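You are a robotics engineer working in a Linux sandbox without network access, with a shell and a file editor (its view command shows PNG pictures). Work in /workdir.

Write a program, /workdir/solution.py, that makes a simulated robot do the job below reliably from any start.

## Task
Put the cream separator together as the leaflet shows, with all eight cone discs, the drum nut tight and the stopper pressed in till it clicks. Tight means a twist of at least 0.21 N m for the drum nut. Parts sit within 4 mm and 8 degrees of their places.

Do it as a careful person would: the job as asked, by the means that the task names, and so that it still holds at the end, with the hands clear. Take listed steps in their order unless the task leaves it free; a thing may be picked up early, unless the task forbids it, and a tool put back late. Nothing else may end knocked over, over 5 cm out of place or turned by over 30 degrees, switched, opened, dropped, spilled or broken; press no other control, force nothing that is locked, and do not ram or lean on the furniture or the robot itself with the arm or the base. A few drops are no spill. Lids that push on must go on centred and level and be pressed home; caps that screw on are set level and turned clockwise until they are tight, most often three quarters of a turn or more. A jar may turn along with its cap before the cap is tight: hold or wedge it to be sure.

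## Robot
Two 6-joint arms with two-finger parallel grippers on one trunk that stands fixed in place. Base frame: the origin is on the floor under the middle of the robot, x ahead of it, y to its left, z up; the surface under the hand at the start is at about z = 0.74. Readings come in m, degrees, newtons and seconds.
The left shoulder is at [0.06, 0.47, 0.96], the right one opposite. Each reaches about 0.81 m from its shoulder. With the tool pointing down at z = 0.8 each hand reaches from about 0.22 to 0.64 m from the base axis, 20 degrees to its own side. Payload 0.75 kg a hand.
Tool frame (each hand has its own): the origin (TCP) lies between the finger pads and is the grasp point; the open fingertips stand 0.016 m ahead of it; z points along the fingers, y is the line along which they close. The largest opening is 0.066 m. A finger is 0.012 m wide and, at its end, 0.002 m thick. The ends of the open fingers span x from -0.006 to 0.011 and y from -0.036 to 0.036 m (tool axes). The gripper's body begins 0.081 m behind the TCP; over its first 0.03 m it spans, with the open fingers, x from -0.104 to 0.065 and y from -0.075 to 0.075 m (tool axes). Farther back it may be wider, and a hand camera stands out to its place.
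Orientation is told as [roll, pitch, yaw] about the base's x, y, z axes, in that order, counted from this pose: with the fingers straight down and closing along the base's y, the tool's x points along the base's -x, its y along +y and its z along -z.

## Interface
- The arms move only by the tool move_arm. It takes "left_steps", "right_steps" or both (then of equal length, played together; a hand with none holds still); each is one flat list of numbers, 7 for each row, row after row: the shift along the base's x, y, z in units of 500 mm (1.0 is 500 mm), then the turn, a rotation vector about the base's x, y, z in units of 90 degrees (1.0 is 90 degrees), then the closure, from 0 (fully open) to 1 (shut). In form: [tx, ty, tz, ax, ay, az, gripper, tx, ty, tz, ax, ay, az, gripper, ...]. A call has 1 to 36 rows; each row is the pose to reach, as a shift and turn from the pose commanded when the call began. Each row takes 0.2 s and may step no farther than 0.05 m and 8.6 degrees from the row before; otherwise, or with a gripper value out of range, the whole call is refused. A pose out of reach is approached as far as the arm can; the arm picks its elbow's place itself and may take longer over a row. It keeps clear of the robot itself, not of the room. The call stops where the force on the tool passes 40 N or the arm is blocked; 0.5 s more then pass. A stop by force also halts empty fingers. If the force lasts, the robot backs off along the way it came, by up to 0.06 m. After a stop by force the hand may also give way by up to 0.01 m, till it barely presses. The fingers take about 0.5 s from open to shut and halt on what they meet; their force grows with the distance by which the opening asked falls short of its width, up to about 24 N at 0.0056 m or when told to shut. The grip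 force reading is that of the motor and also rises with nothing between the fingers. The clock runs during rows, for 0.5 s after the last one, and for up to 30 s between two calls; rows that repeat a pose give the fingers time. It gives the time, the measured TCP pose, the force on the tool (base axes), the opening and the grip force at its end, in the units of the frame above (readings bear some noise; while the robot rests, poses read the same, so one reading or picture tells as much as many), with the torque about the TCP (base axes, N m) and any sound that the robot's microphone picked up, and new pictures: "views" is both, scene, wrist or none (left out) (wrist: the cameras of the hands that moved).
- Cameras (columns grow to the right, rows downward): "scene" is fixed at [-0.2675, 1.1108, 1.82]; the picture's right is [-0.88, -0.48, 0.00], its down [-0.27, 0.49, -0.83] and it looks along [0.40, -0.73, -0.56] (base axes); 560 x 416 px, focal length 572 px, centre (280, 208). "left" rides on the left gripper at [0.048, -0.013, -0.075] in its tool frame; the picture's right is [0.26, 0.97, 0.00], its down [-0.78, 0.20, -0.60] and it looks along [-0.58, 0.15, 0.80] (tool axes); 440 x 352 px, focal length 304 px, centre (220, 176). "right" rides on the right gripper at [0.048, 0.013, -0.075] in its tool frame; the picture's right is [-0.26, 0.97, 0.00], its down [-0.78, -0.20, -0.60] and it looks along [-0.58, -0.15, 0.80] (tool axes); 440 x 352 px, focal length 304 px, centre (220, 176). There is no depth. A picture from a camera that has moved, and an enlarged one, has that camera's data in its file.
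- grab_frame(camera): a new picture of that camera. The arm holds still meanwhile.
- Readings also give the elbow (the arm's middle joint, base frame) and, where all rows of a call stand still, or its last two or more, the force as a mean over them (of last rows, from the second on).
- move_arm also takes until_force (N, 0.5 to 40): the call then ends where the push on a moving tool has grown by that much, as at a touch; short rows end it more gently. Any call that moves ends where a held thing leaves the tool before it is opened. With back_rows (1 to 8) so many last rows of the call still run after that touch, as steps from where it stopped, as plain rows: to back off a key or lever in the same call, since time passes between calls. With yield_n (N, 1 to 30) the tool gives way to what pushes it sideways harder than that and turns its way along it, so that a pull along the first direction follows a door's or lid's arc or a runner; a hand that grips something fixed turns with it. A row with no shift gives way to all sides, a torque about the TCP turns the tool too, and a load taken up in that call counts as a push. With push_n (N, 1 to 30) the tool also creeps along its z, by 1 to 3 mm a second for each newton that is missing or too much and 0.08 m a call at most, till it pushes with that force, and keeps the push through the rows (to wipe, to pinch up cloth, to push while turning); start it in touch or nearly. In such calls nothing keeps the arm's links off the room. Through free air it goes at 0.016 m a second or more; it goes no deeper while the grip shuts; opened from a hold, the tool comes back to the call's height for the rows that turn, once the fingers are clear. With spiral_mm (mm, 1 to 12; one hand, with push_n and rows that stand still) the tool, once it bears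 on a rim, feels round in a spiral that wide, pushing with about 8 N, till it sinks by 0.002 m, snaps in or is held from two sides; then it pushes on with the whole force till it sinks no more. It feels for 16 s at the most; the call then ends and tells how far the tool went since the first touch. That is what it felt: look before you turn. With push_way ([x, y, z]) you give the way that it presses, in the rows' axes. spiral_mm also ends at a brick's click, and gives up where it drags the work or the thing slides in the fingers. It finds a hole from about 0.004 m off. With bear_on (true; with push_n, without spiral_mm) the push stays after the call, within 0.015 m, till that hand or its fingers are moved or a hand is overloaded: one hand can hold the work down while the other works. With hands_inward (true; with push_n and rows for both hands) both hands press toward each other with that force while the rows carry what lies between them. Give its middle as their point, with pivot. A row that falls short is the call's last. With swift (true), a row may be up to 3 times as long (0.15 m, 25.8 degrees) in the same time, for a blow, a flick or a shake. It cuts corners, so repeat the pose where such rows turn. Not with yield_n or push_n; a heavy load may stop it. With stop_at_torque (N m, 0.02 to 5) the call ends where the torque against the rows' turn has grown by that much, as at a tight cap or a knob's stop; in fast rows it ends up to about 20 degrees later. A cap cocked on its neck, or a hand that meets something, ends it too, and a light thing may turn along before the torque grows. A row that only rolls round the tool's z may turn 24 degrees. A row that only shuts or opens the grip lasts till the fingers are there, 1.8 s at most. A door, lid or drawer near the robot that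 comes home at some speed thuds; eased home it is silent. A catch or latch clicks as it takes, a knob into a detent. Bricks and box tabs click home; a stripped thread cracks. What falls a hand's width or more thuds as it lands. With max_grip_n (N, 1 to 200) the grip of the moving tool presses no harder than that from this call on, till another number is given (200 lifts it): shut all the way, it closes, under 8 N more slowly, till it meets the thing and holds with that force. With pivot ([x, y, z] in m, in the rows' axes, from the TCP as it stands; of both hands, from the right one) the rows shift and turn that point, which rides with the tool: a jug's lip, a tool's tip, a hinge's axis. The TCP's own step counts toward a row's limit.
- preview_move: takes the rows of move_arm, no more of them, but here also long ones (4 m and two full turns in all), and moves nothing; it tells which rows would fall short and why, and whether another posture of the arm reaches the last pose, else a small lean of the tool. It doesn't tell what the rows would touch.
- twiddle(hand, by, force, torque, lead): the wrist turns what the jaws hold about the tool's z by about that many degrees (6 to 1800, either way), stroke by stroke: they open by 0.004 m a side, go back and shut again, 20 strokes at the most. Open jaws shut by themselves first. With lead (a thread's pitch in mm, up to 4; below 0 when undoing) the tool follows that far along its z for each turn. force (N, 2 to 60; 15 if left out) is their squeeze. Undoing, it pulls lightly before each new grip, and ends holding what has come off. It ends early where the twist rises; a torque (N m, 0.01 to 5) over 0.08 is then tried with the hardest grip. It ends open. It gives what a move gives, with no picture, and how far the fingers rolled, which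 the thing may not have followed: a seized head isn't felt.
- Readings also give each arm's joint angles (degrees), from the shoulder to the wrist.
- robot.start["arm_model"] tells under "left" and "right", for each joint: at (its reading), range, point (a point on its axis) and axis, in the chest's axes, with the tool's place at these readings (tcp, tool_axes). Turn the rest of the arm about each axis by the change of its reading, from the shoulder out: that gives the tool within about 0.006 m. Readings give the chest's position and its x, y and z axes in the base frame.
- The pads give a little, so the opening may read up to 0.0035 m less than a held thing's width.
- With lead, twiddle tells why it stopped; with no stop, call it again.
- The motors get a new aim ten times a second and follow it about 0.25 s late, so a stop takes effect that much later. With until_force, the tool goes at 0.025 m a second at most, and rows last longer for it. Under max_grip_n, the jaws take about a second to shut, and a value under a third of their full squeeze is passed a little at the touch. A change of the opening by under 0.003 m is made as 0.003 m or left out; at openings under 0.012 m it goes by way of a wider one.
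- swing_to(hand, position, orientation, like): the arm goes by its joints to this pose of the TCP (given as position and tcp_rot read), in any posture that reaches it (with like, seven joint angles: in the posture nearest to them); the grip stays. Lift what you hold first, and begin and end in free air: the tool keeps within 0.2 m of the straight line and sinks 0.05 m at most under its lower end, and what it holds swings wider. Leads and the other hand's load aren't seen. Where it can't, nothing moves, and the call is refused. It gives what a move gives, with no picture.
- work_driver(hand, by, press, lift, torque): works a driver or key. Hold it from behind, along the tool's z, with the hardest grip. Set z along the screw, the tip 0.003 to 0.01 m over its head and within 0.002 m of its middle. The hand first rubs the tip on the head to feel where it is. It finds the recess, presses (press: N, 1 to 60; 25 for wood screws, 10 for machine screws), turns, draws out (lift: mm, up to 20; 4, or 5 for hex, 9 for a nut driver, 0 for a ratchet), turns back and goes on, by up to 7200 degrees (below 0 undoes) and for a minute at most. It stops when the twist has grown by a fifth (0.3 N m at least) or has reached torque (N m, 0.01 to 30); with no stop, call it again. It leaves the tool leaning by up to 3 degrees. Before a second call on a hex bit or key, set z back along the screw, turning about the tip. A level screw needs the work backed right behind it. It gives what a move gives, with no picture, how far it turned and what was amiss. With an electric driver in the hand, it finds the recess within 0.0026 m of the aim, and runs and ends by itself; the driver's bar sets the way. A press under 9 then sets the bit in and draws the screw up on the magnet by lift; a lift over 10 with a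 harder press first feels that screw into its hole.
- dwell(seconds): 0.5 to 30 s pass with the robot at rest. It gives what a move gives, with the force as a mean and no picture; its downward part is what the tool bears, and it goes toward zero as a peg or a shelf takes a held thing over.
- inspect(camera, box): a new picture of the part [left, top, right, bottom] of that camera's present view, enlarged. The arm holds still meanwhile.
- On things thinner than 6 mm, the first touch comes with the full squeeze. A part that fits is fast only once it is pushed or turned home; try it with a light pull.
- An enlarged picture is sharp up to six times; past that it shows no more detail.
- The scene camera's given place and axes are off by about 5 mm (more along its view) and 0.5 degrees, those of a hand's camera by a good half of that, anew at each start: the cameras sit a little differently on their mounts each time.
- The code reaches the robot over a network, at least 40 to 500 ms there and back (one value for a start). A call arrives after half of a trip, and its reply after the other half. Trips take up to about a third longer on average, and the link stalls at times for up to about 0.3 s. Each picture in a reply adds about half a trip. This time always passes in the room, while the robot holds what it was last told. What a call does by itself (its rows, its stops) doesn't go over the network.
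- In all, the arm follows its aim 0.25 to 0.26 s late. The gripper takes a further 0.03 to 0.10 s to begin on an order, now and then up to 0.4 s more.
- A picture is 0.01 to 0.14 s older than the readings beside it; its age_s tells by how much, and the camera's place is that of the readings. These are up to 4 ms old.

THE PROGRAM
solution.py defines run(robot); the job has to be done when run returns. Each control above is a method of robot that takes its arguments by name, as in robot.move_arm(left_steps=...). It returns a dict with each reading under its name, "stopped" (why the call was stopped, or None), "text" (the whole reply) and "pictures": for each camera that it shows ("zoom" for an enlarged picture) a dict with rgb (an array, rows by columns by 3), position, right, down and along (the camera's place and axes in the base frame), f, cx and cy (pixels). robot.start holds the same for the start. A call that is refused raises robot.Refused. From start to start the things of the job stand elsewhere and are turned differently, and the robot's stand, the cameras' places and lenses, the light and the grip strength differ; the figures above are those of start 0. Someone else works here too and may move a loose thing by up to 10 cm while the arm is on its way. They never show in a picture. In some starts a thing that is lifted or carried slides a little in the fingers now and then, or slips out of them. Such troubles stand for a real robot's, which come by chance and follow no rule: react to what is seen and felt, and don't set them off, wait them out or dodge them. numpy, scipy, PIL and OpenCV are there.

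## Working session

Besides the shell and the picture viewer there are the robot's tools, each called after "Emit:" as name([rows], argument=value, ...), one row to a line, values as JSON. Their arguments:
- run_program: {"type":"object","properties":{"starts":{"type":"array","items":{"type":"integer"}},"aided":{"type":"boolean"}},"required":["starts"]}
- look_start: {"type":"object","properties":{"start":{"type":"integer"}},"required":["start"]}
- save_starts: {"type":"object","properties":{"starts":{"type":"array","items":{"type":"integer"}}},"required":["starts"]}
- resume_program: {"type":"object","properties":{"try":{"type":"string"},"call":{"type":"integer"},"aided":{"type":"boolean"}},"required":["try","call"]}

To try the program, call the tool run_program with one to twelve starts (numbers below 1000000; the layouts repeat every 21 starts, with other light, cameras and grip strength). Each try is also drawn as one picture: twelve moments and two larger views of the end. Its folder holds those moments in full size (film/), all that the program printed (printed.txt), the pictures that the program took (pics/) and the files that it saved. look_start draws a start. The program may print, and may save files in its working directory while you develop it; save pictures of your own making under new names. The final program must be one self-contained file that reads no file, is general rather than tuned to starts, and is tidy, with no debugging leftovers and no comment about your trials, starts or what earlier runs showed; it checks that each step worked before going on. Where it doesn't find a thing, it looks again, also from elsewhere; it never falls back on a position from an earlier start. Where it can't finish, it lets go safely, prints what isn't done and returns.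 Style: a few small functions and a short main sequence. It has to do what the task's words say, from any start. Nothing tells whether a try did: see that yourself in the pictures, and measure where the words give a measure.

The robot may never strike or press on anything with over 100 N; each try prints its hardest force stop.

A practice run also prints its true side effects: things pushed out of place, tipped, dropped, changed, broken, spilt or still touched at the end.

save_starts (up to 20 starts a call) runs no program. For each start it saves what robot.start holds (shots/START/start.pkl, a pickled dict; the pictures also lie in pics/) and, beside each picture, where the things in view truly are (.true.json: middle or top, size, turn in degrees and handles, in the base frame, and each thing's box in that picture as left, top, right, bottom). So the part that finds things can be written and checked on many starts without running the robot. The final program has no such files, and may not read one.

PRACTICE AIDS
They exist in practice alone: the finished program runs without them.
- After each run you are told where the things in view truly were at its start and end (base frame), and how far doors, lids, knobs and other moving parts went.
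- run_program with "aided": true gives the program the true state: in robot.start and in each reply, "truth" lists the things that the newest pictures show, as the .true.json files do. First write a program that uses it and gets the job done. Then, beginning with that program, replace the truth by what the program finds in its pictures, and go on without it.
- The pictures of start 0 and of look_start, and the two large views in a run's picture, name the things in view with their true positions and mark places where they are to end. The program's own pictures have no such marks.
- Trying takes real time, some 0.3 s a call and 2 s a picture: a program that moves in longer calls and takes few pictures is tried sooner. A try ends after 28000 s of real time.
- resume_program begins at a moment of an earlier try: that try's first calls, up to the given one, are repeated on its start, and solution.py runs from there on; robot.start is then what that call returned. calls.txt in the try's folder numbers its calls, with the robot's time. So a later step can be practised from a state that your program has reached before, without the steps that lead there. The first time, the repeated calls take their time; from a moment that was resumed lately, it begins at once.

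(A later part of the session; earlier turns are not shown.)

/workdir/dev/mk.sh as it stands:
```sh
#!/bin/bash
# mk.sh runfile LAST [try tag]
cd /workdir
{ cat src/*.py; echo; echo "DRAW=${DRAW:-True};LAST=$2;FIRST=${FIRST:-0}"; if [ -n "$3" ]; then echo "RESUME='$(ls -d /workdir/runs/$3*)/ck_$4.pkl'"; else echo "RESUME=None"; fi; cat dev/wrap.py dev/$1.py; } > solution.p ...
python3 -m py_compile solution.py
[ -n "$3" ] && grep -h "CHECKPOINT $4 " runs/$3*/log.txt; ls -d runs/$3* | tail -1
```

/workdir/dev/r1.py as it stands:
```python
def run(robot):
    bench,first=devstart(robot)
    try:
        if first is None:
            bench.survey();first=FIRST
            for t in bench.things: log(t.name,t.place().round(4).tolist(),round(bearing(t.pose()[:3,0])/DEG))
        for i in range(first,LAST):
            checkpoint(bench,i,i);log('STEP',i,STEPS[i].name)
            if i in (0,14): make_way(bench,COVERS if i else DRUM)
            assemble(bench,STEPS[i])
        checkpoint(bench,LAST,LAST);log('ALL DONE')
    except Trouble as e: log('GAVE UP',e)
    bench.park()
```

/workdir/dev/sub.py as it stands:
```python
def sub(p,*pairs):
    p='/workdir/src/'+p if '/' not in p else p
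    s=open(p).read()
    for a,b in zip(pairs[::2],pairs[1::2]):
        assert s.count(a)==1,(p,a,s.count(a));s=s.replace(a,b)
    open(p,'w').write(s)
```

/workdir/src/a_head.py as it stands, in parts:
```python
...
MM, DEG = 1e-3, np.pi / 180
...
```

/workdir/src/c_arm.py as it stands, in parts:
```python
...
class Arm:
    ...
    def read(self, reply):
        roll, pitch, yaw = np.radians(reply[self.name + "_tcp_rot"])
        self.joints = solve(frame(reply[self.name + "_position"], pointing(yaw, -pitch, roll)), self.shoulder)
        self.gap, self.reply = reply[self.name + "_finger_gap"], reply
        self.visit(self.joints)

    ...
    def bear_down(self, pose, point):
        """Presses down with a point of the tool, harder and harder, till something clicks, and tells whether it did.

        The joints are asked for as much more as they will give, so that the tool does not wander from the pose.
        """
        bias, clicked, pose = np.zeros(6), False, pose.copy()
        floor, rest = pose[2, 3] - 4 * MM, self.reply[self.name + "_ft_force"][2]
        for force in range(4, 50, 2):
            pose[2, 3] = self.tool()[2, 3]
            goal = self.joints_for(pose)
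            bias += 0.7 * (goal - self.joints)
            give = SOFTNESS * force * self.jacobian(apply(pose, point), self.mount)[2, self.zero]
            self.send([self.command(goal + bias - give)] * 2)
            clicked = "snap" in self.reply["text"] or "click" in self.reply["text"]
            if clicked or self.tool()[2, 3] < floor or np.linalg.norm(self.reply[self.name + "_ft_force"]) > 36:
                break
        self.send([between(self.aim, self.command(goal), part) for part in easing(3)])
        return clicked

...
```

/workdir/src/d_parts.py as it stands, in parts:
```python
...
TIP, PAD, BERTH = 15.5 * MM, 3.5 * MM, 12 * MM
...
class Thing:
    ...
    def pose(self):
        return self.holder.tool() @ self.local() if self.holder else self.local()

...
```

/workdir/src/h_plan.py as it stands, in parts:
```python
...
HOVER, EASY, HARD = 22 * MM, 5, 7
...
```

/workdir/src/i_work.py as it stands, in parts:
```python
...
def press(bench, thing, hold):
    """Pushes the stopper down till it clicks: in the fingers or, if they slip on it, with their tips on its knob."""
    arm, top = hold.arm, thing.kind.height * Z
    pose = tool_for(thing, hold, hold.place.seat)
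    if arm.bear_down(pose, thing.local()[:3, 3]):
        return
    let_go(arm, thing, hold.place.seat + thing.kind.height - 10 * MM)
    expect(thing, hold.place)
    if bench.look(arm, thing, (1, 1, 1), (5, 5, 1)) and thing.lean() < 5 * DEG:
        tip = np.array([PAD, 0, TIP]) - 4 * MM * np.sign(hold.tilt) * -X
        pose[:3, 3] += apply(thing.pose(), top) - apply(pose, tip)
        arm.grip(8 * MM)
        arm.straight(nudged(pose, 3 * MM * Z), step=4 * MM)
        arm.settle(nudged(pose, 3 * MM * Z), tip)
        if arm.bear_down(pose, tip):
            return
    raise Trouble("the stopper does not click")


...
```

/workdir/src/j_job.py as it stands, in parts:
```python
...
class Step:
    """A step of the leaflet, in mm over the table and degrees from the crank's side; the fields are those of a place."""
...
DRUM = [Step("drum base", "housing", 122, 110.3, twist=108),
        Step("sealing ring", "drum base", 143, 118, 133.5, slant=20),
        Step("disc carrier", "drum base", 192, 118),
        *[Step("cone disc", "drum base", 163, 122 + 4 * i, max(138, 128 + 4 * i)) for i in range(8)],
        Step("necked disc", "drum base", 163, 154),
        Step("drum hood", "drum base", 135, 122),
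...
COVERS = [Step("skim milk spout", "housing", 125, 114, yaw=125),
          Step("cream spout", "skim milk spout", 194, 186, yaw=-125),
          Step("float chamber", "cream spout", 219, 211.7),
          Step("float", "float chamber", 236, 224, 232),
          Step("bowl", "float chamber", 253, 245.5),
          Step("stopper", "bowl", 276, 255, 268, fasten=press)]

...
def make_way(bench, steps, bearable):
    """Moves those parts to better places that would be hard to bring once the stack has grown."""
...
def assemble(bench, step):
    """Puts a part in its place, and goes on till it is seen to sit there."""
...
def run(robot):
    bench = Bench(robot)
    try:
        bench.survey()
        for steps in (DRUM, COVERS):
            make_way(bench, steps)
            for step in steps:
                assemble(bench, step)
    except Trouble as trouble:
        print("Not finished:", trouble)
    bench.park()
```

```bash
cd /workdir; cat dev/r9.py; cat dev/sub.py; cat > /tmp/e.py <<'EOF'
exec(open('dev/sub.py').read())
sub('j_job.py','Step("bowl", "float chamber", 253, 245.5)','Step("bowl", "float chamber", 253, 246.3)',
 'Step("stopper", "bowl", 276, 255, 268, fasten=press)','Step("stopper", "bowl", 277, 259, 263.5, fasten=press)',
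'''        for steps in (DRUM, COVERS):
            make_way(bench, steps)
            for step in steps:
                assemble(bench, step)
''','''        make_way(bench, DRUM + COVERS, 2 * HARD - 3)
        for step in DRUM:
            assemble(bench, step)
        make_way(bench, COVERS, EASY)
        for step in COVERS:
            assemble(bench, step)
''')
sub('c_arm.py','''        bias, clicked, pose = np.zeros(6), False, pose.copy()
        floor, rest = pose[2, 3] - 4 * MM, self.reply[self.name + "_ft_force"][2]
''','''        bias, floor, pose = np.zeros(6), pose[2, 3] - 4 * MM, pose.copy()
''')
sub('i_work.py','tip = np.array([PAD, 0, TIP]) - 4 * MM * np.sign(hold.tilt) * -X','tip = np.array([PAD + 4 * MM * np.sign(hold.tilt), 0, TIP])')
EOF
python3 /tmp/e.py; sed -i 's/if i in (0,14): make_way(bench,COVERS if i else DRUM)/if i in (0,14): make_way(bench,*((COVERS,EASY) if i else (STEPS,2*HARD-3)))/' dev/r1.py dev/r7.py; DRAW=True dev/mk.sh r1 20; df -h /workdir | tail -1; du -sh runs
```

```text
def run(robot):
    bench,first=devstart(robot)
    try:
        bench.survey();checkpoint(bench,0,0)
        bowl=bench.named('bowl')[0];bench.inspect(bowl);t=bench.named('stopper')[0]
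        place=Place(bowl,13*MM,89*MM,31*MM,17*MM,fasten=press)
        h=plan(bench,t,place);take(bench,t,h);put(bench,t,h);log('PUT')
        for i in range(2): bench.inspect(t)
    except Trouble as e: log('GAVE UP',e)
    bench.park()
def sub(p,*pairs):
    p='/workdir/src/'+p if '/' not in p else p
    s=open(p).read()
    for a,b in zip(pairs[::2],pairs[1::2]):
        assert s.count(a)==1,(p,a,s.count(a));s=s.replace(a,b)
    open(p,'w').write(s)
runs/036_start4
/dev/vda        252G  3.7G   78G   5% /
2.2G	runs
```

Emit:
run_program(starts=[0,1,2,4,5,6,7,8], aided=true)

```text
start 0: the program ran to its end; ended at 3343 s after 1876 calls; force stops 0; side effects: none; picture: runs/037_start0/film.png
truly, at the start (base frame, m): drum base middle [0.257, -0.197, 0.787], turned -101.0 degrees; sealing ring middle [0.329, -0.301, 0.754], turned -83.0 degrees; disc carrier middle [0.436, -0.054, 0.769], turned -20.0 degrees; cone disc middle [0.239, 0.172, 0.771], turned -88.0 degrees; cone disc middle [0.243, 0.086, 0.771], turned -88.0 degrees; cone disc middle [0.246, 0.0, 0.771], turned -88.0 degrees; cone disc middle [0.25, -0.086, 0.771], turned -88.0 degrees; cone disc middle [0.325, 0.175, 0.771], turned -88.0 degrees; cone disc middle [0.329, 0.089, 0.771], turned -88.0 degrees; cone disc middle [0.332, 0.003, 0.771], turned -88.0 degrees; cone disc middle [0.336, -0.083, 0.771], turned -88.0 degrees; necked top disc middle [0.615, -0.008, 0.759], turned -7.0 degrees; drum hood middle [0.486, 0.125, 0.777], turned -179.0 degrees; skim milk spout middle [0.352, -0.483, 0.779], turned 139.0 degrees; cream spout middle [0.707, -0.306, 0.756], turned 31.0 degrees; float chamber middle [0.38, -0.819, 0.76], turned -28.0 degrees
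truly, at the end (base frame, m): cone disc middle [0.472, -0.25, 0.894], turned -55.0 degrees; skim milk spout middle [0.451, -0.221, 0.893], turned 126.0 degrees; cream spout middle [0.457, -0.274, 0.942], turned -123.0 degrees; float chamber middle [0.471, -0.252, 0.972], turned 70.0 degrees; milk float middle [0.472, -0.252, 0.973], turned 121.0 degrees; milk tank middle [0.47, -0.252, 1.031], turned 94.0 degrees; tank stopper middle [0.47, -0.252, 1.05], turned 115.0 degrees; seal rest middle [0.328, -0.302, 0.746], turned 7.0 degrees

start 1: the program ran to its end; ended at 2505 s after 1498 calls; force stops 0; side effects: none; picture: runs/037_start1/film.png
truly, at the start (base frame, m): drum base middle [0.342, -0.226, 0.787], turned 59.0 degrees; sealing ring middle [0.33, -0.401, 0.754], turned -92.0 degrees; disc carrier middle [0.686, -0.342, 0.769], turned -62.0 degrees; cone disc middle [0.323, 0.176, 0.771], turned -97.0 degrees; cone disc middle [0.313, 0.091, 0.771], turned -97.0 degrees; cone disc middle [0.302, 0.006, 0.771], turned -97.0 degrees; cone disc middle [0.292, -0.08, 0.771], turned -97.0 degrees; cone disc middle [0.408, 0.166, 0.771], turned -97.0 degrees; cone disc middle [0.398, 0.081, 0.771], turned -97.0 degrees; cone disc middle [0.388, -0.004, 0.771], turned -97.0 degrees; cone disc middle [0.378, -0.09, 0.771], turned -97.0 degrees; necked top disc middle [0.504, 0.044, 0.759], turned 164.0 degrees; drum hood middle [0.52, 0.186, 0.777], turned -91.0 degrees; skim milk spout middle [0.352, -0.569, 0.779], turned -91.0 degrees; cream spout middle [0.486, -0.491, 0.756], turned -83.0 degrees; float chamber middle [0.342, -0.769, 0.76], turned -100.0 degrees
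truly, at the end (base frame, m): drum hood middle [0.522, -0.3, 0.899], turned 50.0 degrees; skim milk spout middle [0.504, -0.27, 0.893], turned 123.0 degrees; cream spout middle [0.509, -0.323, 0.942], turned -124.0 degrees; float chamber middle [0.524, -0.302, 0.972], turned 39.0 degrees; milk float middle [0.524, -0.301, 0.973], turned -97.0 degrees; milk tank middle [0.524, -0.303, 1.031], turned -112.0 degrees; drum nut middle [0.523, -0.3, 0.943], turned 125.0 degrees; tank stopper middle [0.524, -0.303, 1.05], turned -124.0 degrees; seal rest middle [0.33, -0.401, 0.746], turned -2.0 degrees

start 2: the program crashed; ended at 1132 s after 694 calls; force stops 0; side effects: none; picture: runs/037_start2/film.png
truly, at the start (base frame, m): drum base middle [0.341, 0.004, 0.787], turned -39.0 degrees; sealing ring middle [0.26, -0.132, 0.754], turned -63.0 degrees; disc carrier middle [0.544, 0.066, 0.769], turned 147.0 degrees; cone disc middle [0.28, 0.397, 0.771], turned -94.0 degrees; cone disc middle [0.275, 0.311, 0.771], turned -94.0 degrees; cone disc middle [0.269, 0.225, 0.771], turned -94.0 degrees; cone disc middle [0.263, 0.139, 0.771], turned -94.0 degrees; cone disc middle [0.366, 0.391, 0.771], turned -94.0 degrees; cone disc middle [0.36, 0.305, 0.771], turned -94.0 degrees; cone disc middle [0.355, 0.219, 0.771], turned -94.0 degrees; cone disc middle [0.349, 0.134, 0.771], turned -94.0 degrees; necked top disc middle [0.501, 0.335, 0.759], turned 169.0 degrees; drum hood middle [0.478, 0.207, 0.777], turned 137.0 degrees; skim milk spout middle [0.285, -0.318, 0.779], turned -97.0 degrees; cream spout middle [0.476, -0.224, 0.756], turned -102.0 degrees; float chamber middle [0.449, -0.445, 0.76], turned 170.0 degrees
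truly, at the end (base frame, m): drum base middle [0.473, -0.05, 0.897], turned 1.0 degrees; sealing ring middle [0.474, -0.05, 0.86], turned 1.0 degrees; disc carrier middle [0.473, -0.049, 0.887], turned 178.0 degrees; cone disc middle [0.28, 0.397, 0.771], turned -94.0 degrees; cone disc middle [0.473, -0.048, 0.887], turned 48.0 degrees; cone disc middle [0.366, 0.391, 0.771], turned -94.0 degrees; cone disc middle [0.36, 0.305, 0.771], turned -94.0 degrees; necked top disc middle [0.501, 0.335, 0.759], turned 169.0 degrees; drum hood middle [0.478, 0.207, 0.777], turned 137.0 degrees; skim milk spout middle [0.285, -0.318, 0.779], turned -97.0 degrees; cream spout middle [0.476, -0.224, 0.756], turned -102.0 degrees; float chamber middle [0.449, -0.445, 0.76], turned 170.0 degrees; milk float middle [0.584, 0.214, 0.749], turned -78.0 degrees; milk tank middle [0.648, -0.468, 0.785], turned -79.0 degrees; drum nut middle [0.601, -0.147, 0.746], turned 32.0 degrees; tank stopper middle [0.616, -0.217, 0.795], turned -80.0 degrees
Traceback (most recent call last):
  File "solution.py", line 1871, in run
    assemble(bench,STEPS[i])
    ~~~~~~~~^^^^^^^^^^^^^^^^
  File "solution.py", line 1689, in assemble
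    if not bench.inspect(thing):
           ~~~~~~~~~~~~~^^^^^^^
  File "solution.py", line 1126, in inspect
    if self.look(arm, thing, shift, spin):
       ~~~~~~~~~^^^^^^^^^^^^^^^^^^^^^^^^^
  File "solution.py", line 1774, in <lambda>
    g=lambda *a,**k: w(f,*a,**k)
                     ~^^^^^^^^^^
  File "solution.py", line 1793, in _
    _VIEWS.clear();_CUR[0]=(thing,a);p0=thing.local();ok=f(b,arm,thing,*a,**k);_CUR[0]=None;view=_LV[0];fit=Fit(view,thing,b.things)
                                                         ~^^^^^^^^^^^^^^^^^^^^
  File "solution.py", line 1057, in look
    fit, factor = seek(view, thing, self.things, shift, spin), 1
                  ~~~~^^^^^^^^^^^^^^^^^^^^^^^^^^^^^^^^^^^^^^^
  File "solution.py", line 821, in seek
    return max(map(merit, chosen))[2]
           ~~~^^^^^^^^^^^^^^^^^^^^
  File "solution.py", line 803, in merit
    likeness = fit.clarity() * (0.5 + 0.5 * view.painted(thing, others))
                                            ~~~~~~~~~~~~^^^^^^^^^^^^^^^
  File "solution.py", line 713, in painted
    radius, height, ranges = thing.kind.paint
    ^^^^^^^^^^^^^^^^^^^^^^
ValueError: not enough values to unpack (expected 3, got 0)

start 4: the program ran to its end; ended at 2616 s after 1649 calls; force stops 1, the hardest at 40 N; side effects: none; picture: runs/037_start4/film.png
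truly, at the start (base frame, m): drum base middle [0.311, -0.202, 0.787], turned 31.0 degrees; sealing ring middle [0.33, -0.334, 0.754], turned -89.0 degrees; disc carrier middle [0.597, -0.036, 0.769], turned 110.0 degrees; cone disc middle [0.262, 0.218, 0.771], turned -94.0 degrees; cone disc middle [0.256, 0.132, 0.771], turned -94.0 degrees; cone disc middle [0.25, 0.046, 0.771], turned -94.0 degrees; cone disc middle [0.244, -0.039, 0.771], turned -94.0 degrees; cone disc middle [0.348, 0.212, 0.771], turned -94.0 degrees; cone disc middle [0.342, 0.126, 0.771], turned -94.0 degrees; cone disc middle [0.336, 0.04, 0.771], turned -94.0 degrees; cone disc middle [0.33, -0.046, 0.771], turned -94.0 degrees; necked top disc middle [0.637, -0.193, 0.759], turned 158.0 degrees; drum hood middle [0.581, 0.193, 0.777], turned 161.0 degrees; skim milk spout middle [0.284, -0.502, 0.779], turned -80.0 degrees; cream spout middle [0.481, -0.45, 0.756], turned -62.0 degrees; float chamber middle [0.404, -0.785, 0.76], turned 153.0 degrees
truly, at the end (base frame, m): drum base middle [0.473, -0.25, 0.897], turned 90.0 degrees; drum hood middle [0.474, -0.251, 0.899], turned 112.0 degrees; skim milk spout middle [0.453, -0.221, 0.893], turned 123.0 degrees; cream spout middle [0.457, -0.274, 0.942], turned -125.0 degrees; float chamber middle [0.472, -0.253, 0.972], turned -161.0 degrees; milk float middle [0.472, -0.254, 0.973], turned -113.0 degrees; milk tank middle [0.473, -0.253, 1.031], turned 168.0 degrees; drum nut middle [0.473, -0.25, 0.943], turned 86.0 degrees; tank stopper middle [0.473, -0.253, 1.05], turned -102.0 degrees; seal rest middle [0.33, -0.334, 0.746], turned 1.0 degrees

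start 5: the program ran to its end; ended at 2365 s after 1418 calls; force stops 0; side effects: none; picture: runs/037_start5/film.png
truly, at the start (base frame, m): drum base middle [0.333, -0.158, 0.787], turned 173.0 degrees; sealing ring middle [0.315, -0.269, 0.754], turned -83.0 degrees; disc carrier middle [0.63, -0.027, 0.769], turned -141.0 degrees; cone disc middle [0.299, 0.247, 0.771], turned -88.0 degrees; cone disc middle [0.302, 0.161, 0.771], turned -88.0 degrees; cone disc middle [0.305, 0.075, 0.771], turned -88.0 degrees; cone disc middle [0.308, -0.011, 0.771], turned -88.0 degrees; cone disc middle [0.385, 0.25, 0.771], turned -88.0 degrees; cone disc middle [0.388, 0.164, 0.771], turned -88.0 degrees; cone disc middle [0.391, 0.078, 0.771], turned -88.0 degrees; cone disc middle [0.394, -0.008, 0.771], turned -88.0 degrees; necked top disc middle [0.611, 0.083, 0.759], turned -138.0 degrees; drum hood middle [0.528, 0.243, 0.777], turned 42.0 degrees; skim milk spout middle [0.343, -0.425, 0.779], turned -103.0 degrees; cream spout middle [0.531, -0.449, 0.756], turned -128.0 degrees; float chamber middle [0.347, -0.714, 0.76], turned -51.0 degrees
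truly, at the end (base frame, m): drum hood middle [0.523, -0.201, 0.899], turned -139.0 degrees; skim milk spout middle [0.502, -0.17, 0.893], turned 124.0 degrees; cream spout middle [0.506, -0.222, 0.942], turned -126.0 degrees; float chamber middle [0.521, -0.201, 0.972], turned 81.0 degrees; milk tank middle [0.522, -0.2, 1.031], turned 117.0 degrees; tank stopper middle [0.522, -0.2, 1.05], turned -163.0 degrees; seal rest middle [0.314, -0.269, 0.746], turned 7.0 degrees

start 6: the program ran to its end; ended at 3262 s after 1875 calls; force stops 0; side effects: none; picture: runs/037_start6/film.png
truly, at the start (base frame, m): drum base middle [0.326, -0.103, 0.787], turned -84.0 degrees; sealing ring middle [0.333, -0.22, 0.754], turned -104.0 degrees; disc carrier middle [0.588, -0.086, 0.769], turned 115.0 degrees; cone disc middle [0.247, 0.266, 0.771], turned -89.0 degrees; cone disc middle [0.248, 0.18, 0.771], turned -89.0 degrees; cone disc middle [0.249, 0.094, 0.771], turned -89.0 degrees; cone disc middle [0.251, 0.008, 0.771], turned -89.0 degrees; cone disc middle [0.333, 0.267, 0.771], turned -89.0 degrees; cone disc middle [0.334, 0.181, 0.771], turned -89.0 degrees; cone disc middle [0.335, 0.095, 0.771], turned -89.0 degrees; cone disc middle [0.337, 0.009, 0.771], turned -89.0 degrees; necked top disc middle [0.495, -0.014, 0.759], turned -1.0 degrees; drum hood middle [0.44, 0.189, 0.777], turned 71.0 degrees; skim milk spout middle [0.289, -0.422, 0.779], turned -66.0 degrees; cream spout middle [0.449, -0.359, 0.756], turned -88.0 degrees; float chamber middle [0.469, -0.621, 0.76], turned 59.0 degrees
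truly, at the end (base frame, m): skim milk spout middle [0.453, -0.12, 0.893], turned 124.0 degrees; cream spout middle [0.459, -0.171, 0.942], turned -125.0 degrees; float chamber middle [0.469, -0.621, 0.76], turned 59.0 degrees; milk float middle [0.283, -0.093, 0.749], turned 35.0 degrees; milk tank middle [0.712, -0.633, 0.785], turned -16.0 degrees; tank stopper middle [0.57, -0.533, 0.75], turned 2.0 degrees; stopper holder middle [0.559, -0.403, 0.757], turned -104.0 degrees

start 7: the program ran to its end; ended at 2268 s after 1393 calls; force stops 0; side effects: none; picture: runs/037_start7/film.png
truly, at the start (base frame, m): drum base middle [0.259, -0.193, 0.787], turned 4.0 degrees; sealing ring middle [0.297, -0.328, 0.754], turned -106.0 degrees; disc carrier middle [0.672, -0.29, 0.769], turned 58.0 degrees; cone disc middle [0.258, 0.212, 0.771], turned -88.0 degrees; cone disc middle [0.26, 0.126, 0.771], turned -88.0 degrees; cone disc middle [0.263, 0.04, 0.771], turned -88.0 degrees; cone disc middle [0.265, -0.046, 0.771], turned -88.0 degrees; cone disc middle [0.344, 0.215, 0.771], turned -88.0 degrees; cone disc middle [0.346, 0.129, 0.771], turned -88.0 degrees; cone disc middle [0.349, 0.043, 0.771], turned -88.0 degrees; cone disc middle [0.351, -0.043, 0.771], turned -88.0 degrees; necked top disc middle [0.449, 0.263, 0.759], turned -134.0 degrees; drum hood middle [0.464, -0.066, 0.777], turned -55.0 degrees; skim milk spout middle [0.28, -0.523, 0.779], turned -89.0 degrees; cream spout middle [0.471, -0.436, 0.756], turned -13.0 degrees; float chamber middle [0.421, -0.785, 0.76], turned 96.0 degrees
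truly, at the end (base frame, m): skim milk spout middle [0.453, -0.221, 0.893], turned 124.0 degrees; cream spout middle [0.459, -0.274, 0.942], turned -124.0 degrees; float chamber middle [0.474, -0.252, 0.972], turned 144.0 degrees; milk tank middle [0.474, -0.252, 1.031], turned 36.0 degrees; drum nut middle [0.473, -0.25, 0.943], turned 152.0 degrees; tank stopper middle [0.474, -0.252, 1.05], turned 174.0 degrees; seal rest middle [0.297, -0.328, 0.746], turned -16.0 degrees

start 8: the program ran to its end; ended at 2486 s after 1296 calls; force stops 0; side effects: none; picture: runs/037_start8/film.png
truly, at the start (base frame, m): drum base middle [0.315, -0.116, 0.787], turned -99.0 degrees; sealing ring middle [0.271, -0.215, 0.754], turned -88.0 degrees; disc carrier middle [0.632, -0.179, 0.769], turned -62.0 degrees; cone disc middle [0.248, 0.249, 0.771], turned -89.0 degrees; cone disc middle [0.249, 0.163, 0.771], turned -89.0 degrees; cone disc middle [0.251, 0.077, 0.771], turned -89.0 degrees; cone disc middle [0.253, -0.009, 0.771], turned -89.0 degrees; cone disc middle [0.334, 0.251, 0.771], turned -89.0 degrees; cone disc middle [0.335, 0.165, 0.771], turned -89.0 degrees; cone disc middle [0.337, 0.079, 0.771], turned -89.0 degrees; cone disc middle [0.339, -0.007, 0.771], turned -89.0 degrees; necked top disc middle [0.556, 0.006, 0.759], turned -94.0 degrees; drum hood middle [0.487, 0.137, 0.777], turned -108.0 degrees; skim milk spout middle [0.278, -0.362, 0.779], turned -91.0 degrees; cream spout middle [0.435, -0.373, 0.756], turned -82.0 degrees; float chamber middle [0.39, -0.578, 0.76], turned -34.0 degrees
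truly, at the end (base frame, m): skim milk spout middle [0.453, -0.12, 0.893], turned 124.0 degrees; cream spout middle [0.456, -0.172, 0.942], turned -129.0 degrees; float chamber middle [0.472, -0.151, 0.972], turned -24.0 degrees; milk float middle [0.471, -0.152, 0.973], turned 63.0 degrees; milk tank middle [0.472, -0.15, 1.031], turned 140.0 degrees; tank stopper middle [0.472, -0.15, 1.05], turned -73.0 degrees
```

```bash
cd /workdir; for n in 0 1 2 4 5 6 7 8; do echo "== $n"; grep -E "TROUBLE|GAVE|SEARCH|FOUND|STOPPED|SOUND|ALL DONE|MOVED False|BAD" runs/037_start$n/log.txt | cut -c1-170 | head -40; done
```

```text
== 0
[150]   look r held BAD sup 0.09/156 ch [0. 0. 0. 0. 0. 0.] sealing ring rel [ -3.2  -0.6 129.2] lean [ -0.3 -18.9] | hous:0.44/418/1 base:0.18/361/6
[859] TROUBLE the drum nut does not go into its place
[865]  MOVED False drum nut rel [  0.6   1.8 203.6] lean [-1.4 -1.2] yaw 84 aside 2.0 over 6.7
[960]   look r held BAD sup 0.12/256 ch [ 0.  0.  0. -0.  0.  0.] drum nut rel [  2.   -1.4 211.7] lean [-0.5 -0.8] | 
[1013]   look r held BAD sup 0.30/347 ch [-0.  0.  0.  0.  0.  0.] drum nut rel [  3.   -0.8 203. ] lean [-0.6 -0.6] | 
[1055]   look r held BAD sup 0.38/398 ch [-0.  0.  0.  0.  0.  0.] drum nut rel [  2.8   1.4 203.3] lean [-0.5 -0.5] | hous:0.49/366/1
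[1193]   look r held BAD sup 0.11/444 ch [ 0.  0. -0. -0. -0.  0.] drum nut rel [ -0.5   2.4 205.8] lean [-0.9 -0.3] | hous:0.33/483/1 base:0.10/212/16 hood:0.08/329/4
[1215]   look r held BAD sup 0.11/432 ch [-0. -0. -0.  0.  0.  0.] drum nut rel [  0.3   1.1 205.7] lean [-0.  -0.2] | hous:0.41/539/0 base:0.12/235/17 hood:0.11/302/9 pe
[1237]   look r held BAD sup 0.29/435 ch [0. 0. 0. 0. 0. 0.] drum nut rel [  1.1  -0.6 205.5] lean [ 0.2 -0.5] | hous:0.50/519/0 base:0.11/238/12 hood:0.14/291/15
[1259]   look r held BAD sup 0.48/430 ch [0. 0. 0. 0. 0. 0.] drum nut rel [  0.1   0.6 205.5] lean [-0.3 -0.6] | hous:0.46/534/1 base:0.09/287/7 hood:0.15/286/10
[1304]   look r held BAD sup 0.19/410 ch [-0.  0.  0.  0.  0.  0.] drum nut rel [  0.5  -0.4 205.5] lean [-0.5 -0.2] | hous:0.49/530/0 base:0.20/294/12 hood:0.19/321/8
[1329]   look r held BAD sup 0.16/402 ch [-0.  0.  0.  0.  0.  0.] drum nut rel [  0.6  -0.2 204.9] lean [-0.5 -0.1] | hous:0.49/534/0 base:0.17/312/14 hood:0.32/348/24
[1347] TROUBLE the drum nut does not get tight
[1353]  MOVED False drum nut rel [  0.5  -0.2 200.2] lean [2.  1.4] yaw 85 aside 0.8 over 3.4
[1405] STOPPED stopped in row 3 (right hand): the held thing left the tool; the commanded pose is now the measured one
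[1405] TROUBLE the right arm stopped: stopped in row 3 (right hand): the held thing left the tool; the commanded pose is now the measured one
[1411]  MOVED False drum nut rel [  1.1  -0.5 201.3] lean [-2.2  0.8] yaw 13 aside 1.4 over 4.5
[1575] STOPPED stopped in row 14 (right hand): the held thing left the tool; the commanded pose is now the measured one
[1575] TROUBLE the right arm stopped: stopped in row 14 (right hand): the held thing left the tool; the commanded pose is now the measured one
[1581]  MOVED False drum nut rel [  0.2  -0.  198. ] lean [ 2.5 -1.1] yaw -59 aside 0.3 over 1.2
[1604] STOPPED stopped in row 4 (right hand): the torque grew by the amount asked; the commanded pose is now the measured one
[1615] STOPPED stopped in row 4 (right hand): the torque grew by the amount asked; the commanded pose is now the measured one
[1792]   look r held BAD sup 0.42/193 ch [0. 0. 0. 0. 0. 0.] bowl rel [ 171.1 -371.9   18.2] lean [ 0.5 -0.4] | 
[1864] SOUND snap
[1871] ALL DONE
== 1
[922]   look r held BAD sup 0.30/428 ch [0. 0. 0. 0. 0. 0.] drum nut rel [  1.4  -1.1 199.6] lean [-0.3 -0.6] | hood:0.40/340/14
[930]   look r held BAD sup 0.01/144 ch [0. 0. 0. 0. 0. 0.] drum nut rel [  1.7   0.5 204.2] lean [-1.  -0.8] | hood:0.11/336/9
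[939]   look r held BAD sup 0.11/144 ch [0. 0. 0. 0. 0. 0.] drum nut rel [  1.3  -0.9 203.8] lean [-0.2 -0.3] | hood:0.11/332/24
[950]   look r held BAD sup 0.13/144 ch [0. 0. 0. 0. 0. 0.] drum nut rel [  2.3  -0.9 205.2] lean [-0.9 -0.3] | hood:0.12/348/23
[961]   look r held BAD sup 0.16/144 ch [0. 0. 0. 0. 0. 0.] drum nut rel [  0.3  -0.  206. ] lean [-0.4 -0.4] | hood:0.10/344/7
[969]   look r held BAD sup 0.10/144 ch [0. 0. 0. 0. 0. 0.] drum nut rel [  1.6  -2.4 206.1] lean [-0.3 -0.2] | hood:0.07/352/14
[977]   look r held BAD sup -0.01/144 ch [0. 0. 0. 0. 0. 0.] drum nut rel [  1.9  -0.9 205.9] lean [-0.7 -0.2] | hood:0.10/352/3
[988]   look r held BAD sup 0.16/144 ch [0. 0. 0. 0. 0. 0.] drum nut rel [  0.2  -1.1 207. ] lean [-0.4 -0.3] | hood:0.10/352/24
[997]   look r held BAD sup 0.23/144 ch [0. 0. 0. 0. 0. 0.] drum nut rel [  1.1  -0.8 206.6] lean [-0.5 -0.3] | hood:0.09/356/20
[1005]   look r held BAD sup 0.13/144 ch [0. 0. 0. 0. 0. 0.] drum nut rel [  0.9  -1.6 206. ] lean [-0.3 -0. ] | hood:0.10/348/9
[1012]   look r held BAD sup 0.10/144 ch [0. 0. 0. 0. 0. 0.] drum nut rel [  0.9  -1.  205.9] lean [-0.3  0. ] | hood:0.09/352/7
[1022]   look r held BAD sup 0.17/144 ch [0. 0. 0. 0. 0. 0.] drum nut rel [  0.2  -0.8 206. ] lean [-0.1 -0.3] | hood:0.07/328/5
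[1030]   look r held BAD sup 0.10/144 ch [0. 0. 0. 0. 0. 0.] drum nut rel [  1.6  -0.4 205.9] lean [-0.5 -0.4] | hood:0.14/356/28
[1041]   look r held BAD sup 0.11/144 ch [0. 0. 0. 0. 0. 0.] drum nut rel [  0.5  -1.3 206.9] lean [-0.4 -0.3] | hood:0.10/348/18
[1052]   look r held BAD sup 0.09/144 ch [0. 0. 0. 0. 0. 0.] drum nut rel [  0.7  -0.5 206.9] lean [-0.6 -0.5] | hood:0.12/360/7
[1061]   look r held BAD sup 0.19/144 ch [0. 0. 0. 0. 0. 0.] drum nut rel [  1.   -0.2 206.8] lean [-0.5 -0.3] | hood:0.14/363/24
[1071]   look r held BAD sup 0.19/144 ch [0. 0. 0. 0. 0. 0.] drum nut rel [  0.5  -2.  207.1] lean [-0.2 -0.1] | hood:0.10/348/26
[1079]   look r held BAD sup 0.20/144 ch [0. 0. 0. 0. 0. 0.] drum nut rel [  1.9  -1.  206.7] lean [-0.7 -0.1] | hood:0.12/351/23
[1088]   look r held BAD sup 0.17/144 ch [0. 0. 0. 0. 0. 0.] drum nut rel [  0.8  -1.2 206.8] lean [-0.2 -0.5] | hood:0.14/352/11
[1097]   look r held BAD sup 0.13/144 ch [0. 0. 0. 0. 0. 0.] drum nut rel [ -0.   -2.  207.2] lean [-0.3  0. ] | hood:0.10/352/7
[1105]   look r held BAD sup 0.18/144 ch [0. 0. 0. 0. 0. 0.] drum nut rel [  2.4  -1.6 207.1] lean [-0.6 -0.2] | hood:0.08/358/7
[1112]   look r held BAD sup 0.06/144 ch [0. 0. 0. 0. 0. 0.] drum nut rel [  1.2  -1.6 206.6] lean [-0.4 -0.1] | hood:0.07/356/8
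[1119]   look r held BAD sup 0.18/144 ch [0. 0. 0. 0. 0. 0.] drum nut rel [  1.2  -1.6 206.5] lean [-0.4  0.2] | hood:0.07/356/10
[1130]   look r held BAD sup 0.20/144 ch [0. 0. 0. 0. 0. 0.] drum nut rel [  0.3  -0.7 205.9] lean [-0.4 -0.1] | hood:0.09/340/7
[1139]   look r held BAD sup 0.11/144 ch [0. 0. 0. 0. 0. 0.] drum nut rel [  0.6  -1.3 205.6] lean [-0.1 -0.1] | hood:0.11/332/5
[1147]   look r held BAD sup 0.10/144 ch [0. 0. 0. 0. 0. 0.] drum nut rel [  0.4  -0.9 206.2] lean [-0.1 -0.1] | hood:0.14/348/23
[1155]   look r held BAD sup 0.11/144 ch [0. 0. 0. 0. 0. 0.] drum nut rel [  1.4  -1.1 206.3] lean [-0.4  0.2] | hood:0.11/356/12
[1163]   look r held BAD sup 0.20/144 ch [0. 0. 0. 0. 0. 0.] drum nut rel [  2.   -1.5 206.5] lean [-0.6  0.2] | hood:0.10/351/9
[1174]   look r held BAD sup 0.15/144 ch [0. 0. 0. 0. 0. 0.] drum nut rel [  2.   -1.2 206.3] lean [-1.1 -0.3] | hood:0.08/351/10
[1185]   look r held BAD sup 0.17/144 ch [0. 0. 0. 0. 0. 0.] drum nut rel [  1.9  -2.8 206.6] lean [-0.5  0.1] | hood:0.14/355/15
[1185] TROUBLE the drum nut does not get tight
[1191]  MOVED False drum nut rel [  1.6   0.1 198.4] lean [-1.1 -0.9] yaw -23 aside 1.0 over 1.3
[1244] STOPPED stopped in row 12 (right hand): the torque grew by the amount asked; the commanded pose is now the measured one
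[1254] STOPPED stopped in row 6 (right hand): the torque grew by the amount asked; the commanded pose is now the measured one
[1425]   look r held BAD sup 0.55/154 ch [0. 0. 0. 0. 0. 0.] bowl rel [ 121.1 -488.7   17.7] lean [ 1.1 -0.4] | 
[1487] SOUND snap
[1494] ALL DONE
== 2
[362] TROUBLE the disc carrier does not go into its place
[370]  MOVED False disc carrier rel [  0.9   0.1 119.1] lean [-1.  -0.6] yaw 27 aside 1.8 over 1.7
== 4
[154] STOPPED stopped in row 1 (right hand): the force on the tool passed its limit at 40 N (the readings are from after the stop); the commanded pose is now the measured
[154] TROUBLE the right arm stopped: stopped in row 1 (right hand): the force on the tool passed its limit at 40 N (the readings are from after the stop); the commanded p
[159]  MOVED False sealing ring rel [  0.1  -0.3 119.1] lean [-0.8  0.6] yaw 122 aside 0.4 over 1.7
[730] STOPPED stopped in row 4 (right hand): the held thing left the tool; the commanded pose is now the measured one
[730] TROUBLE the right arm stopped: stopped in row 4 (right hand): the held thing left the tool; the commanded pose is now the measured one
[738]  MOVED False drum hood rel [-47.7 302.   -1.8] lean [0.1 0.2] yaw -12 aside 305.8 over -123.7
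[928] TROUBLE the drum nut does not go into its place
[934]  MOVED False drum nut rel [  0.4  -0.6 202.3] lean [ 1.5 -1. ] yaw 26 aside 1.0 over 5.3
[1174]   look r held BAD sup 0.08/309 ch [-0. -0.  0. -0.  0. -0.] drum nut rel [  4.   -0.3 200.2] lean [ 0.  -0.3] | 
[1193]   look r held BAD sup 0.50/315 ch [-0. -0.  0. -0.  0. -0.] drum nut rel [  1.7  -1.2 198. ] lean [0.3 0.4] | 
[1226]   look r held BAD sup 0.32/318 ch [-0. -0.  0. -0.  0. -0.] drum nut rel [  2.8   1.2 197.6] lean [-0.5 -0.1] | 
[1271]   look r held BAD sup 0.23/315 ch [-0. -0.  0.  0.  0.  0.] drum nut rel [  3.5   0.9 198.4] lean [-0.9  0.5] | hous:0.47/429/1
[1287]   look r held BAD sup 0.28/347 ch [-0. -0.  0.  0.  0.  0.] drum nut rel [ -3.3  -0.1 197.9] lean [0.5 0.6] | 
[1297]   look r free BAD sup 0.04/1465 ch [0. 0. 0. 0. 0. 0.] skim milk spout rel [-195.4 -217.2   -0.2] lean [-0.1  0.1] | 
[1297] TROUBLE the skim milk spout is not where it was
[1302]   look r free BAD sup 0.04/1489 ch [0. 0. 0. 0. 0. 0.] skim milk spout rel [-195.4 -217.2   -0.2] lean [0. 0.] | 
[1304]   look r free BAD sup 0.03/1327 ch [0. 0. 0. 0. 0. 0.] skim milk spout rel [-195.4 -217.2   -0.2] lean [0. 0.] | 
[1306]   look r free BAD sup 0.06/1462 ch [0. 0. 0. 0. 0. 0.] skim milk spout rel [-195.4 -217.2   -0.2] lean [0. 0.] | 
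[1306]  SEARCH skim milk spout [0.274, -0.466, 0.74]
[1316]  FOUND skim milk spout [0.254, -0.551, 0.74]
[1316]  MOVED False skim milk spout rel [-215.3 -302.9    0.1] lean [-0.3 -0.1] yaw -79 aside 371.6 over -113.6
[1480] STOPPED stopped in row 7 (right hand): the held thing left the tool; the commanded pose is now the measured one
[1480] TROUBLE the right arm stopped: stopped in row 7 (right hand): the held thing left the tool; the commanded pose is now the measured one
[1486]   look r free BAD sup 0.07/628 ch [0. 0. 0. 0. 0. 0.] bowl rel [ 139.5 -449.4    0.8] lean [0. 0.] | 
[1488]   look r free BAD sup 0.06/648 ch [0. 0. 0. 0. 0. 0.] bowl rel [ 139.5 -449.4    0.8] lean [0. 0.] | 
[1490]   look r free BAD sup 0.11/670 ch [0. 0. 0. 0. 0. 0.] bowl rel [ 139.5 -449.4    0.8] lean [0. 0.] | 
[1490]  SEARCH bowl [0.609, -0.698, 0.741]
[1500]  FOUND bowl [0.514, -0.718, 0.741]
[1500]  MOVED False bowl rel [  44.8 -469.6    1. ] lean [-0.1 -0.1] yaw 1 aside 472.7 over -245.2
[1520]   look r held BAD sup 0.38/270 ch [0. 0. 0. 0. 0. 0.] bowl rel [  43.4 -468.8   20. ] lean [ 0.1 -0.2] | 
[1521] STOPPED stopped in row 6 (right hand): the held thing left the tool; the commanded pose is now the measured one
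[1521] TROUBLE the right arm stopped: stopped in row 6 (right hand): the held thing left the tool; the commanded pose is now the measured one
[1527]   look r free BAD sup 0.07/604 ch [0. 0. 0. 0. 0. 0.] bowl rel [  44.8 -469.6    1. ] lean [0. 0.] | 
[1529]   look r free BAD sup 0.05/620 ch [0. 0. 0. 0. 0. 0.] bowl rel [  44.8 -469.6    1. ] lean [0. 0.] | 
[1531]   look r free BAD sup 0.14/633 ch [0. 0. 0. 0. 0. 0.] bowl rel [  44.8 -469.6    1. ] lean [0. 0.] | 
[1531]  SEARCH bowl [0.514, -0.718, 0.741]
[1541]  FOUND bowl [0.462, -0.774, 0.741]
[1541]  MOVED False bowl rel [  -7.8 -525.2    1.4] lean [-1.6 -0.1] yaw -0 aside 526.4 over -243.4
[1560]   look r held BAD sup 0.29/289 ch [0. 0. 0. 0. 0. 0.] bowl rel [  -8.1 -521.    20.2] lean [-0.5 -0.1] | 
[1563]   look r held BAD sup 0.45/289 ch [0. 0. 0. 0. 0. 0.] bowl rel [ -3.7   2.  276.1] lean [ 0.1 -0.1] | 
== 5
[1001] STOPPED stopped in row 14 (right hand): the held thing left the tool; the commanded pose is now the measured one
[1001] TROUBLE the right arm stopped: stopped in row 14 (right hand): the held thing left the tool; the commanded pose is now the measured one
[1007]  MOVED False drum nut rel [ -0.1   0.7 197.2] lean [-0.2 -0.6] yaw -119 aside 0.5 over -0.2
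[1035] STOPPED stopped in row 3 (right hand): the torque grew by the amount asked; the commanded pose is now the measured one
[1042] STOPPED stopped in row 3 (right hand): the torque grew by the amount asked; the commanded pose is now the measured one
[1406] SOUND snap
[1413] ALL DONE
== 6
[172]   look r held BAD sup 0.34/104 ch [-0. -0.  0.  0. -0.  0.] stopper rel [  90.4 -247.4  -19.8] lean [1.3 1.5] | 
[318]   look r held BAD sup 0.14/94 ch [ 0.  0. -0. -0.  0. -0.] stopper rel [  94.1 -243.4    5.9] lean [0.6 0.7] | 
[324]   look r free BAD sup 0.15/180 ch [0. 0. 0. 0. 0. 0.] stopper rel [  94.7 -237.7    4.7] lean [0. 0.] | 
[326]   look r free BAD sup 0.02/240 ch [0. 0. 0. 0. 0. 0.] stopper rel [  94.7 -237.7    4.7] lean [0. 0.] | carr:0.48/314/5
[328]   look r free BAD sup 0.12/261 ch [0. 0. 0. 0. 0. 0.] stopper rel [  94.7 -237.6    4.7] lean [0. 0.] | 
[328]  SEARCH stopper [0.566, -0.382, 0.745]
[338]   look r free BAD sup 0.20/210 ch [ 0. -0. -0. -0. -0. -0.] stopper rel [ -58.  -234.6    4.6] lean [-0.  0.] | bowl:0.49/117/0
[340]  FOUND stopper [0.422, -0.367, 0.745]
[1185] STOPPED stopped in row 4 (right hand): the held thing left the tool; the commanded pose is now the measured one
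[1185] TROUBLE the right arm stopped: stopped in row 4 (right hand): the held thing left the tool; the commanded pose is now the measured one
[1191]  MOVED False drum nut rel [  1.8   1.6 199.8] lean [-2.3 -0.8] yaw 21 aside 1.3 over 3.0
[1323] STOPPED stopped in row 10 (right hand): the torque grew by the amount asked; the commanded pose is now the measured one
[1334] STOPPED stopped in row 8 (right hand): the held thing left the tool; the commanded pose is now the measured one
[1334] TROUBLE the right arm stopped: stopped in row 8 (right hand): the held thing left the tool; the commanded pose is now the measured one
[1340]  MOVED False drum nut rel [  0.5   0.4 198. ] lean [-1.8 -0.6] yaw -18 aside 0.4 over 1.0
[1376] STOPPED stopped in row 10 (right hand): the torque grew by the amount asked; the commanded pose is now the measured one
[1383] STOPPED stopped in row 9 (right hand): the torque grew by the amount asked; the commanded pose is now the measured one
[1491] TROUBLE the right arm has no clear way
[1535]  MOVED False cream spout rel [ -21.  -182.5   -1. ] lean [0.  0.3] yaw -89 aside 184.1 over -186.7
[1551] TROUBLE the right arm has no clear way
[1593]  MOVED False cream spout rel [ -20.3 -183.5   -1.2] lean [0.  0.2] yaw -90 aside 185.0 over -187.0
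[1605] TROUBLE the right arm has no clear way
[1628]  MOVED False cream spout rel [ -20.  -183.3   -0.7] lean [-2.1 -3.6] yaw -86 aside 184.7 over -182.8
[1639] TROUBLE the right arm has no clear way
[1663]  MOVED False cream spout rel [ -18.7 -183.8   -1.2] lean [0. 0.] yaw -80 aside 441.9 over -1.2
[1677] TROUBLE the right arm has no clear way
[1700]  MOVED False cream spout rel [ -18.1 -182.7   -1.2] lean [-1.7 -2.2] yaw -84 aside 184.0 over -184.6
[1768]   look r free BAD sup 0.00/226 ch [0. 0. 0. 0. 0. 0.] stopper rel [ -49.2 -223.2    4.4] lean [17.9 11.6] | 
[1770]   look r free BAD sup 0.03/234 ch [-0.  0. -0. -0.  0.  0.] stopper rel [ -49.2 -223.2    4.4] lean [17.9 11.6] | 
[1772]   look r free BAD sup 0.03/239 ch [-0.  0. -0.  0.  0.  0.] stopper rel [ -49.2 -223.2    4.4] lean [17.9 11.6] | 
[1772]  SEARCH stopper [0.421, -0.368, 0.744]
[1870] GAVE UP the stopper was not found
== 7
[262]   look r free BAD sup 0.26/615 ch [ 0.  -0.1 -0.6  0.   0.  -0. ] disc carrier rel [ -1.2   5.5 123.1] lean [-1.4  0. ] | bowl:0.45/163/0
[262] TROUBLE the disc carrier is not where it was
[267]  MOVED False disc carrier rel [ -0.9   1.7 121.7] lean [0.9 0.3] yaw -73 aside 1.6 over 4.2
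[956]   look r held BAD sup 0.46/415 ch [ 0.  0. -0.  0.  0.  0.] drum nut rel [  2.5   2.  202.2] lean [-0.2 -0.7] | 
[1044] STOPPED stopped in row 5 (right hand): the held thing left the tool; the commanded pose is now the measured one
[1044] TROUBLE the right arm stopped: stopped in row 5 (right hand): the held thing left the tool; the commanded pose is now the measured one
[1050]  MOVED False drum nut rel [  0.5  -0.3 198.3] lean [-1.4 -0.5] yaw -85 aside 0.1 over 1.3
[1070] STOPPED stopped in row 4 (right hand): the torque grew by the amount asked; the commanded pose is now the measured one
[1081] STOPPED stopped in row 5 (right hand): the torque grew by the amount asked; the commanded pose is now the measured one
[1296]   look r held BAD sup 0.11/137 ch [0. 0. 0. 0. 0. 0.] bowl rel [ 172.4 -425.8   19.8] lean [ 1.  -1.1] | 
[1382] SOUND snap
[1389] ALL DONE
== 8
[914]   look r held BAD sup 0.11/337 ch [0. 0. 0. 0. 0. 0.] drum nut rel [  1.8   2.1 200.3] lean [-0.3 -0.2] | base:0.36/112/10 hood:0.37/236/9
[1285] SOUND snap
[1292] ALL DONE
```

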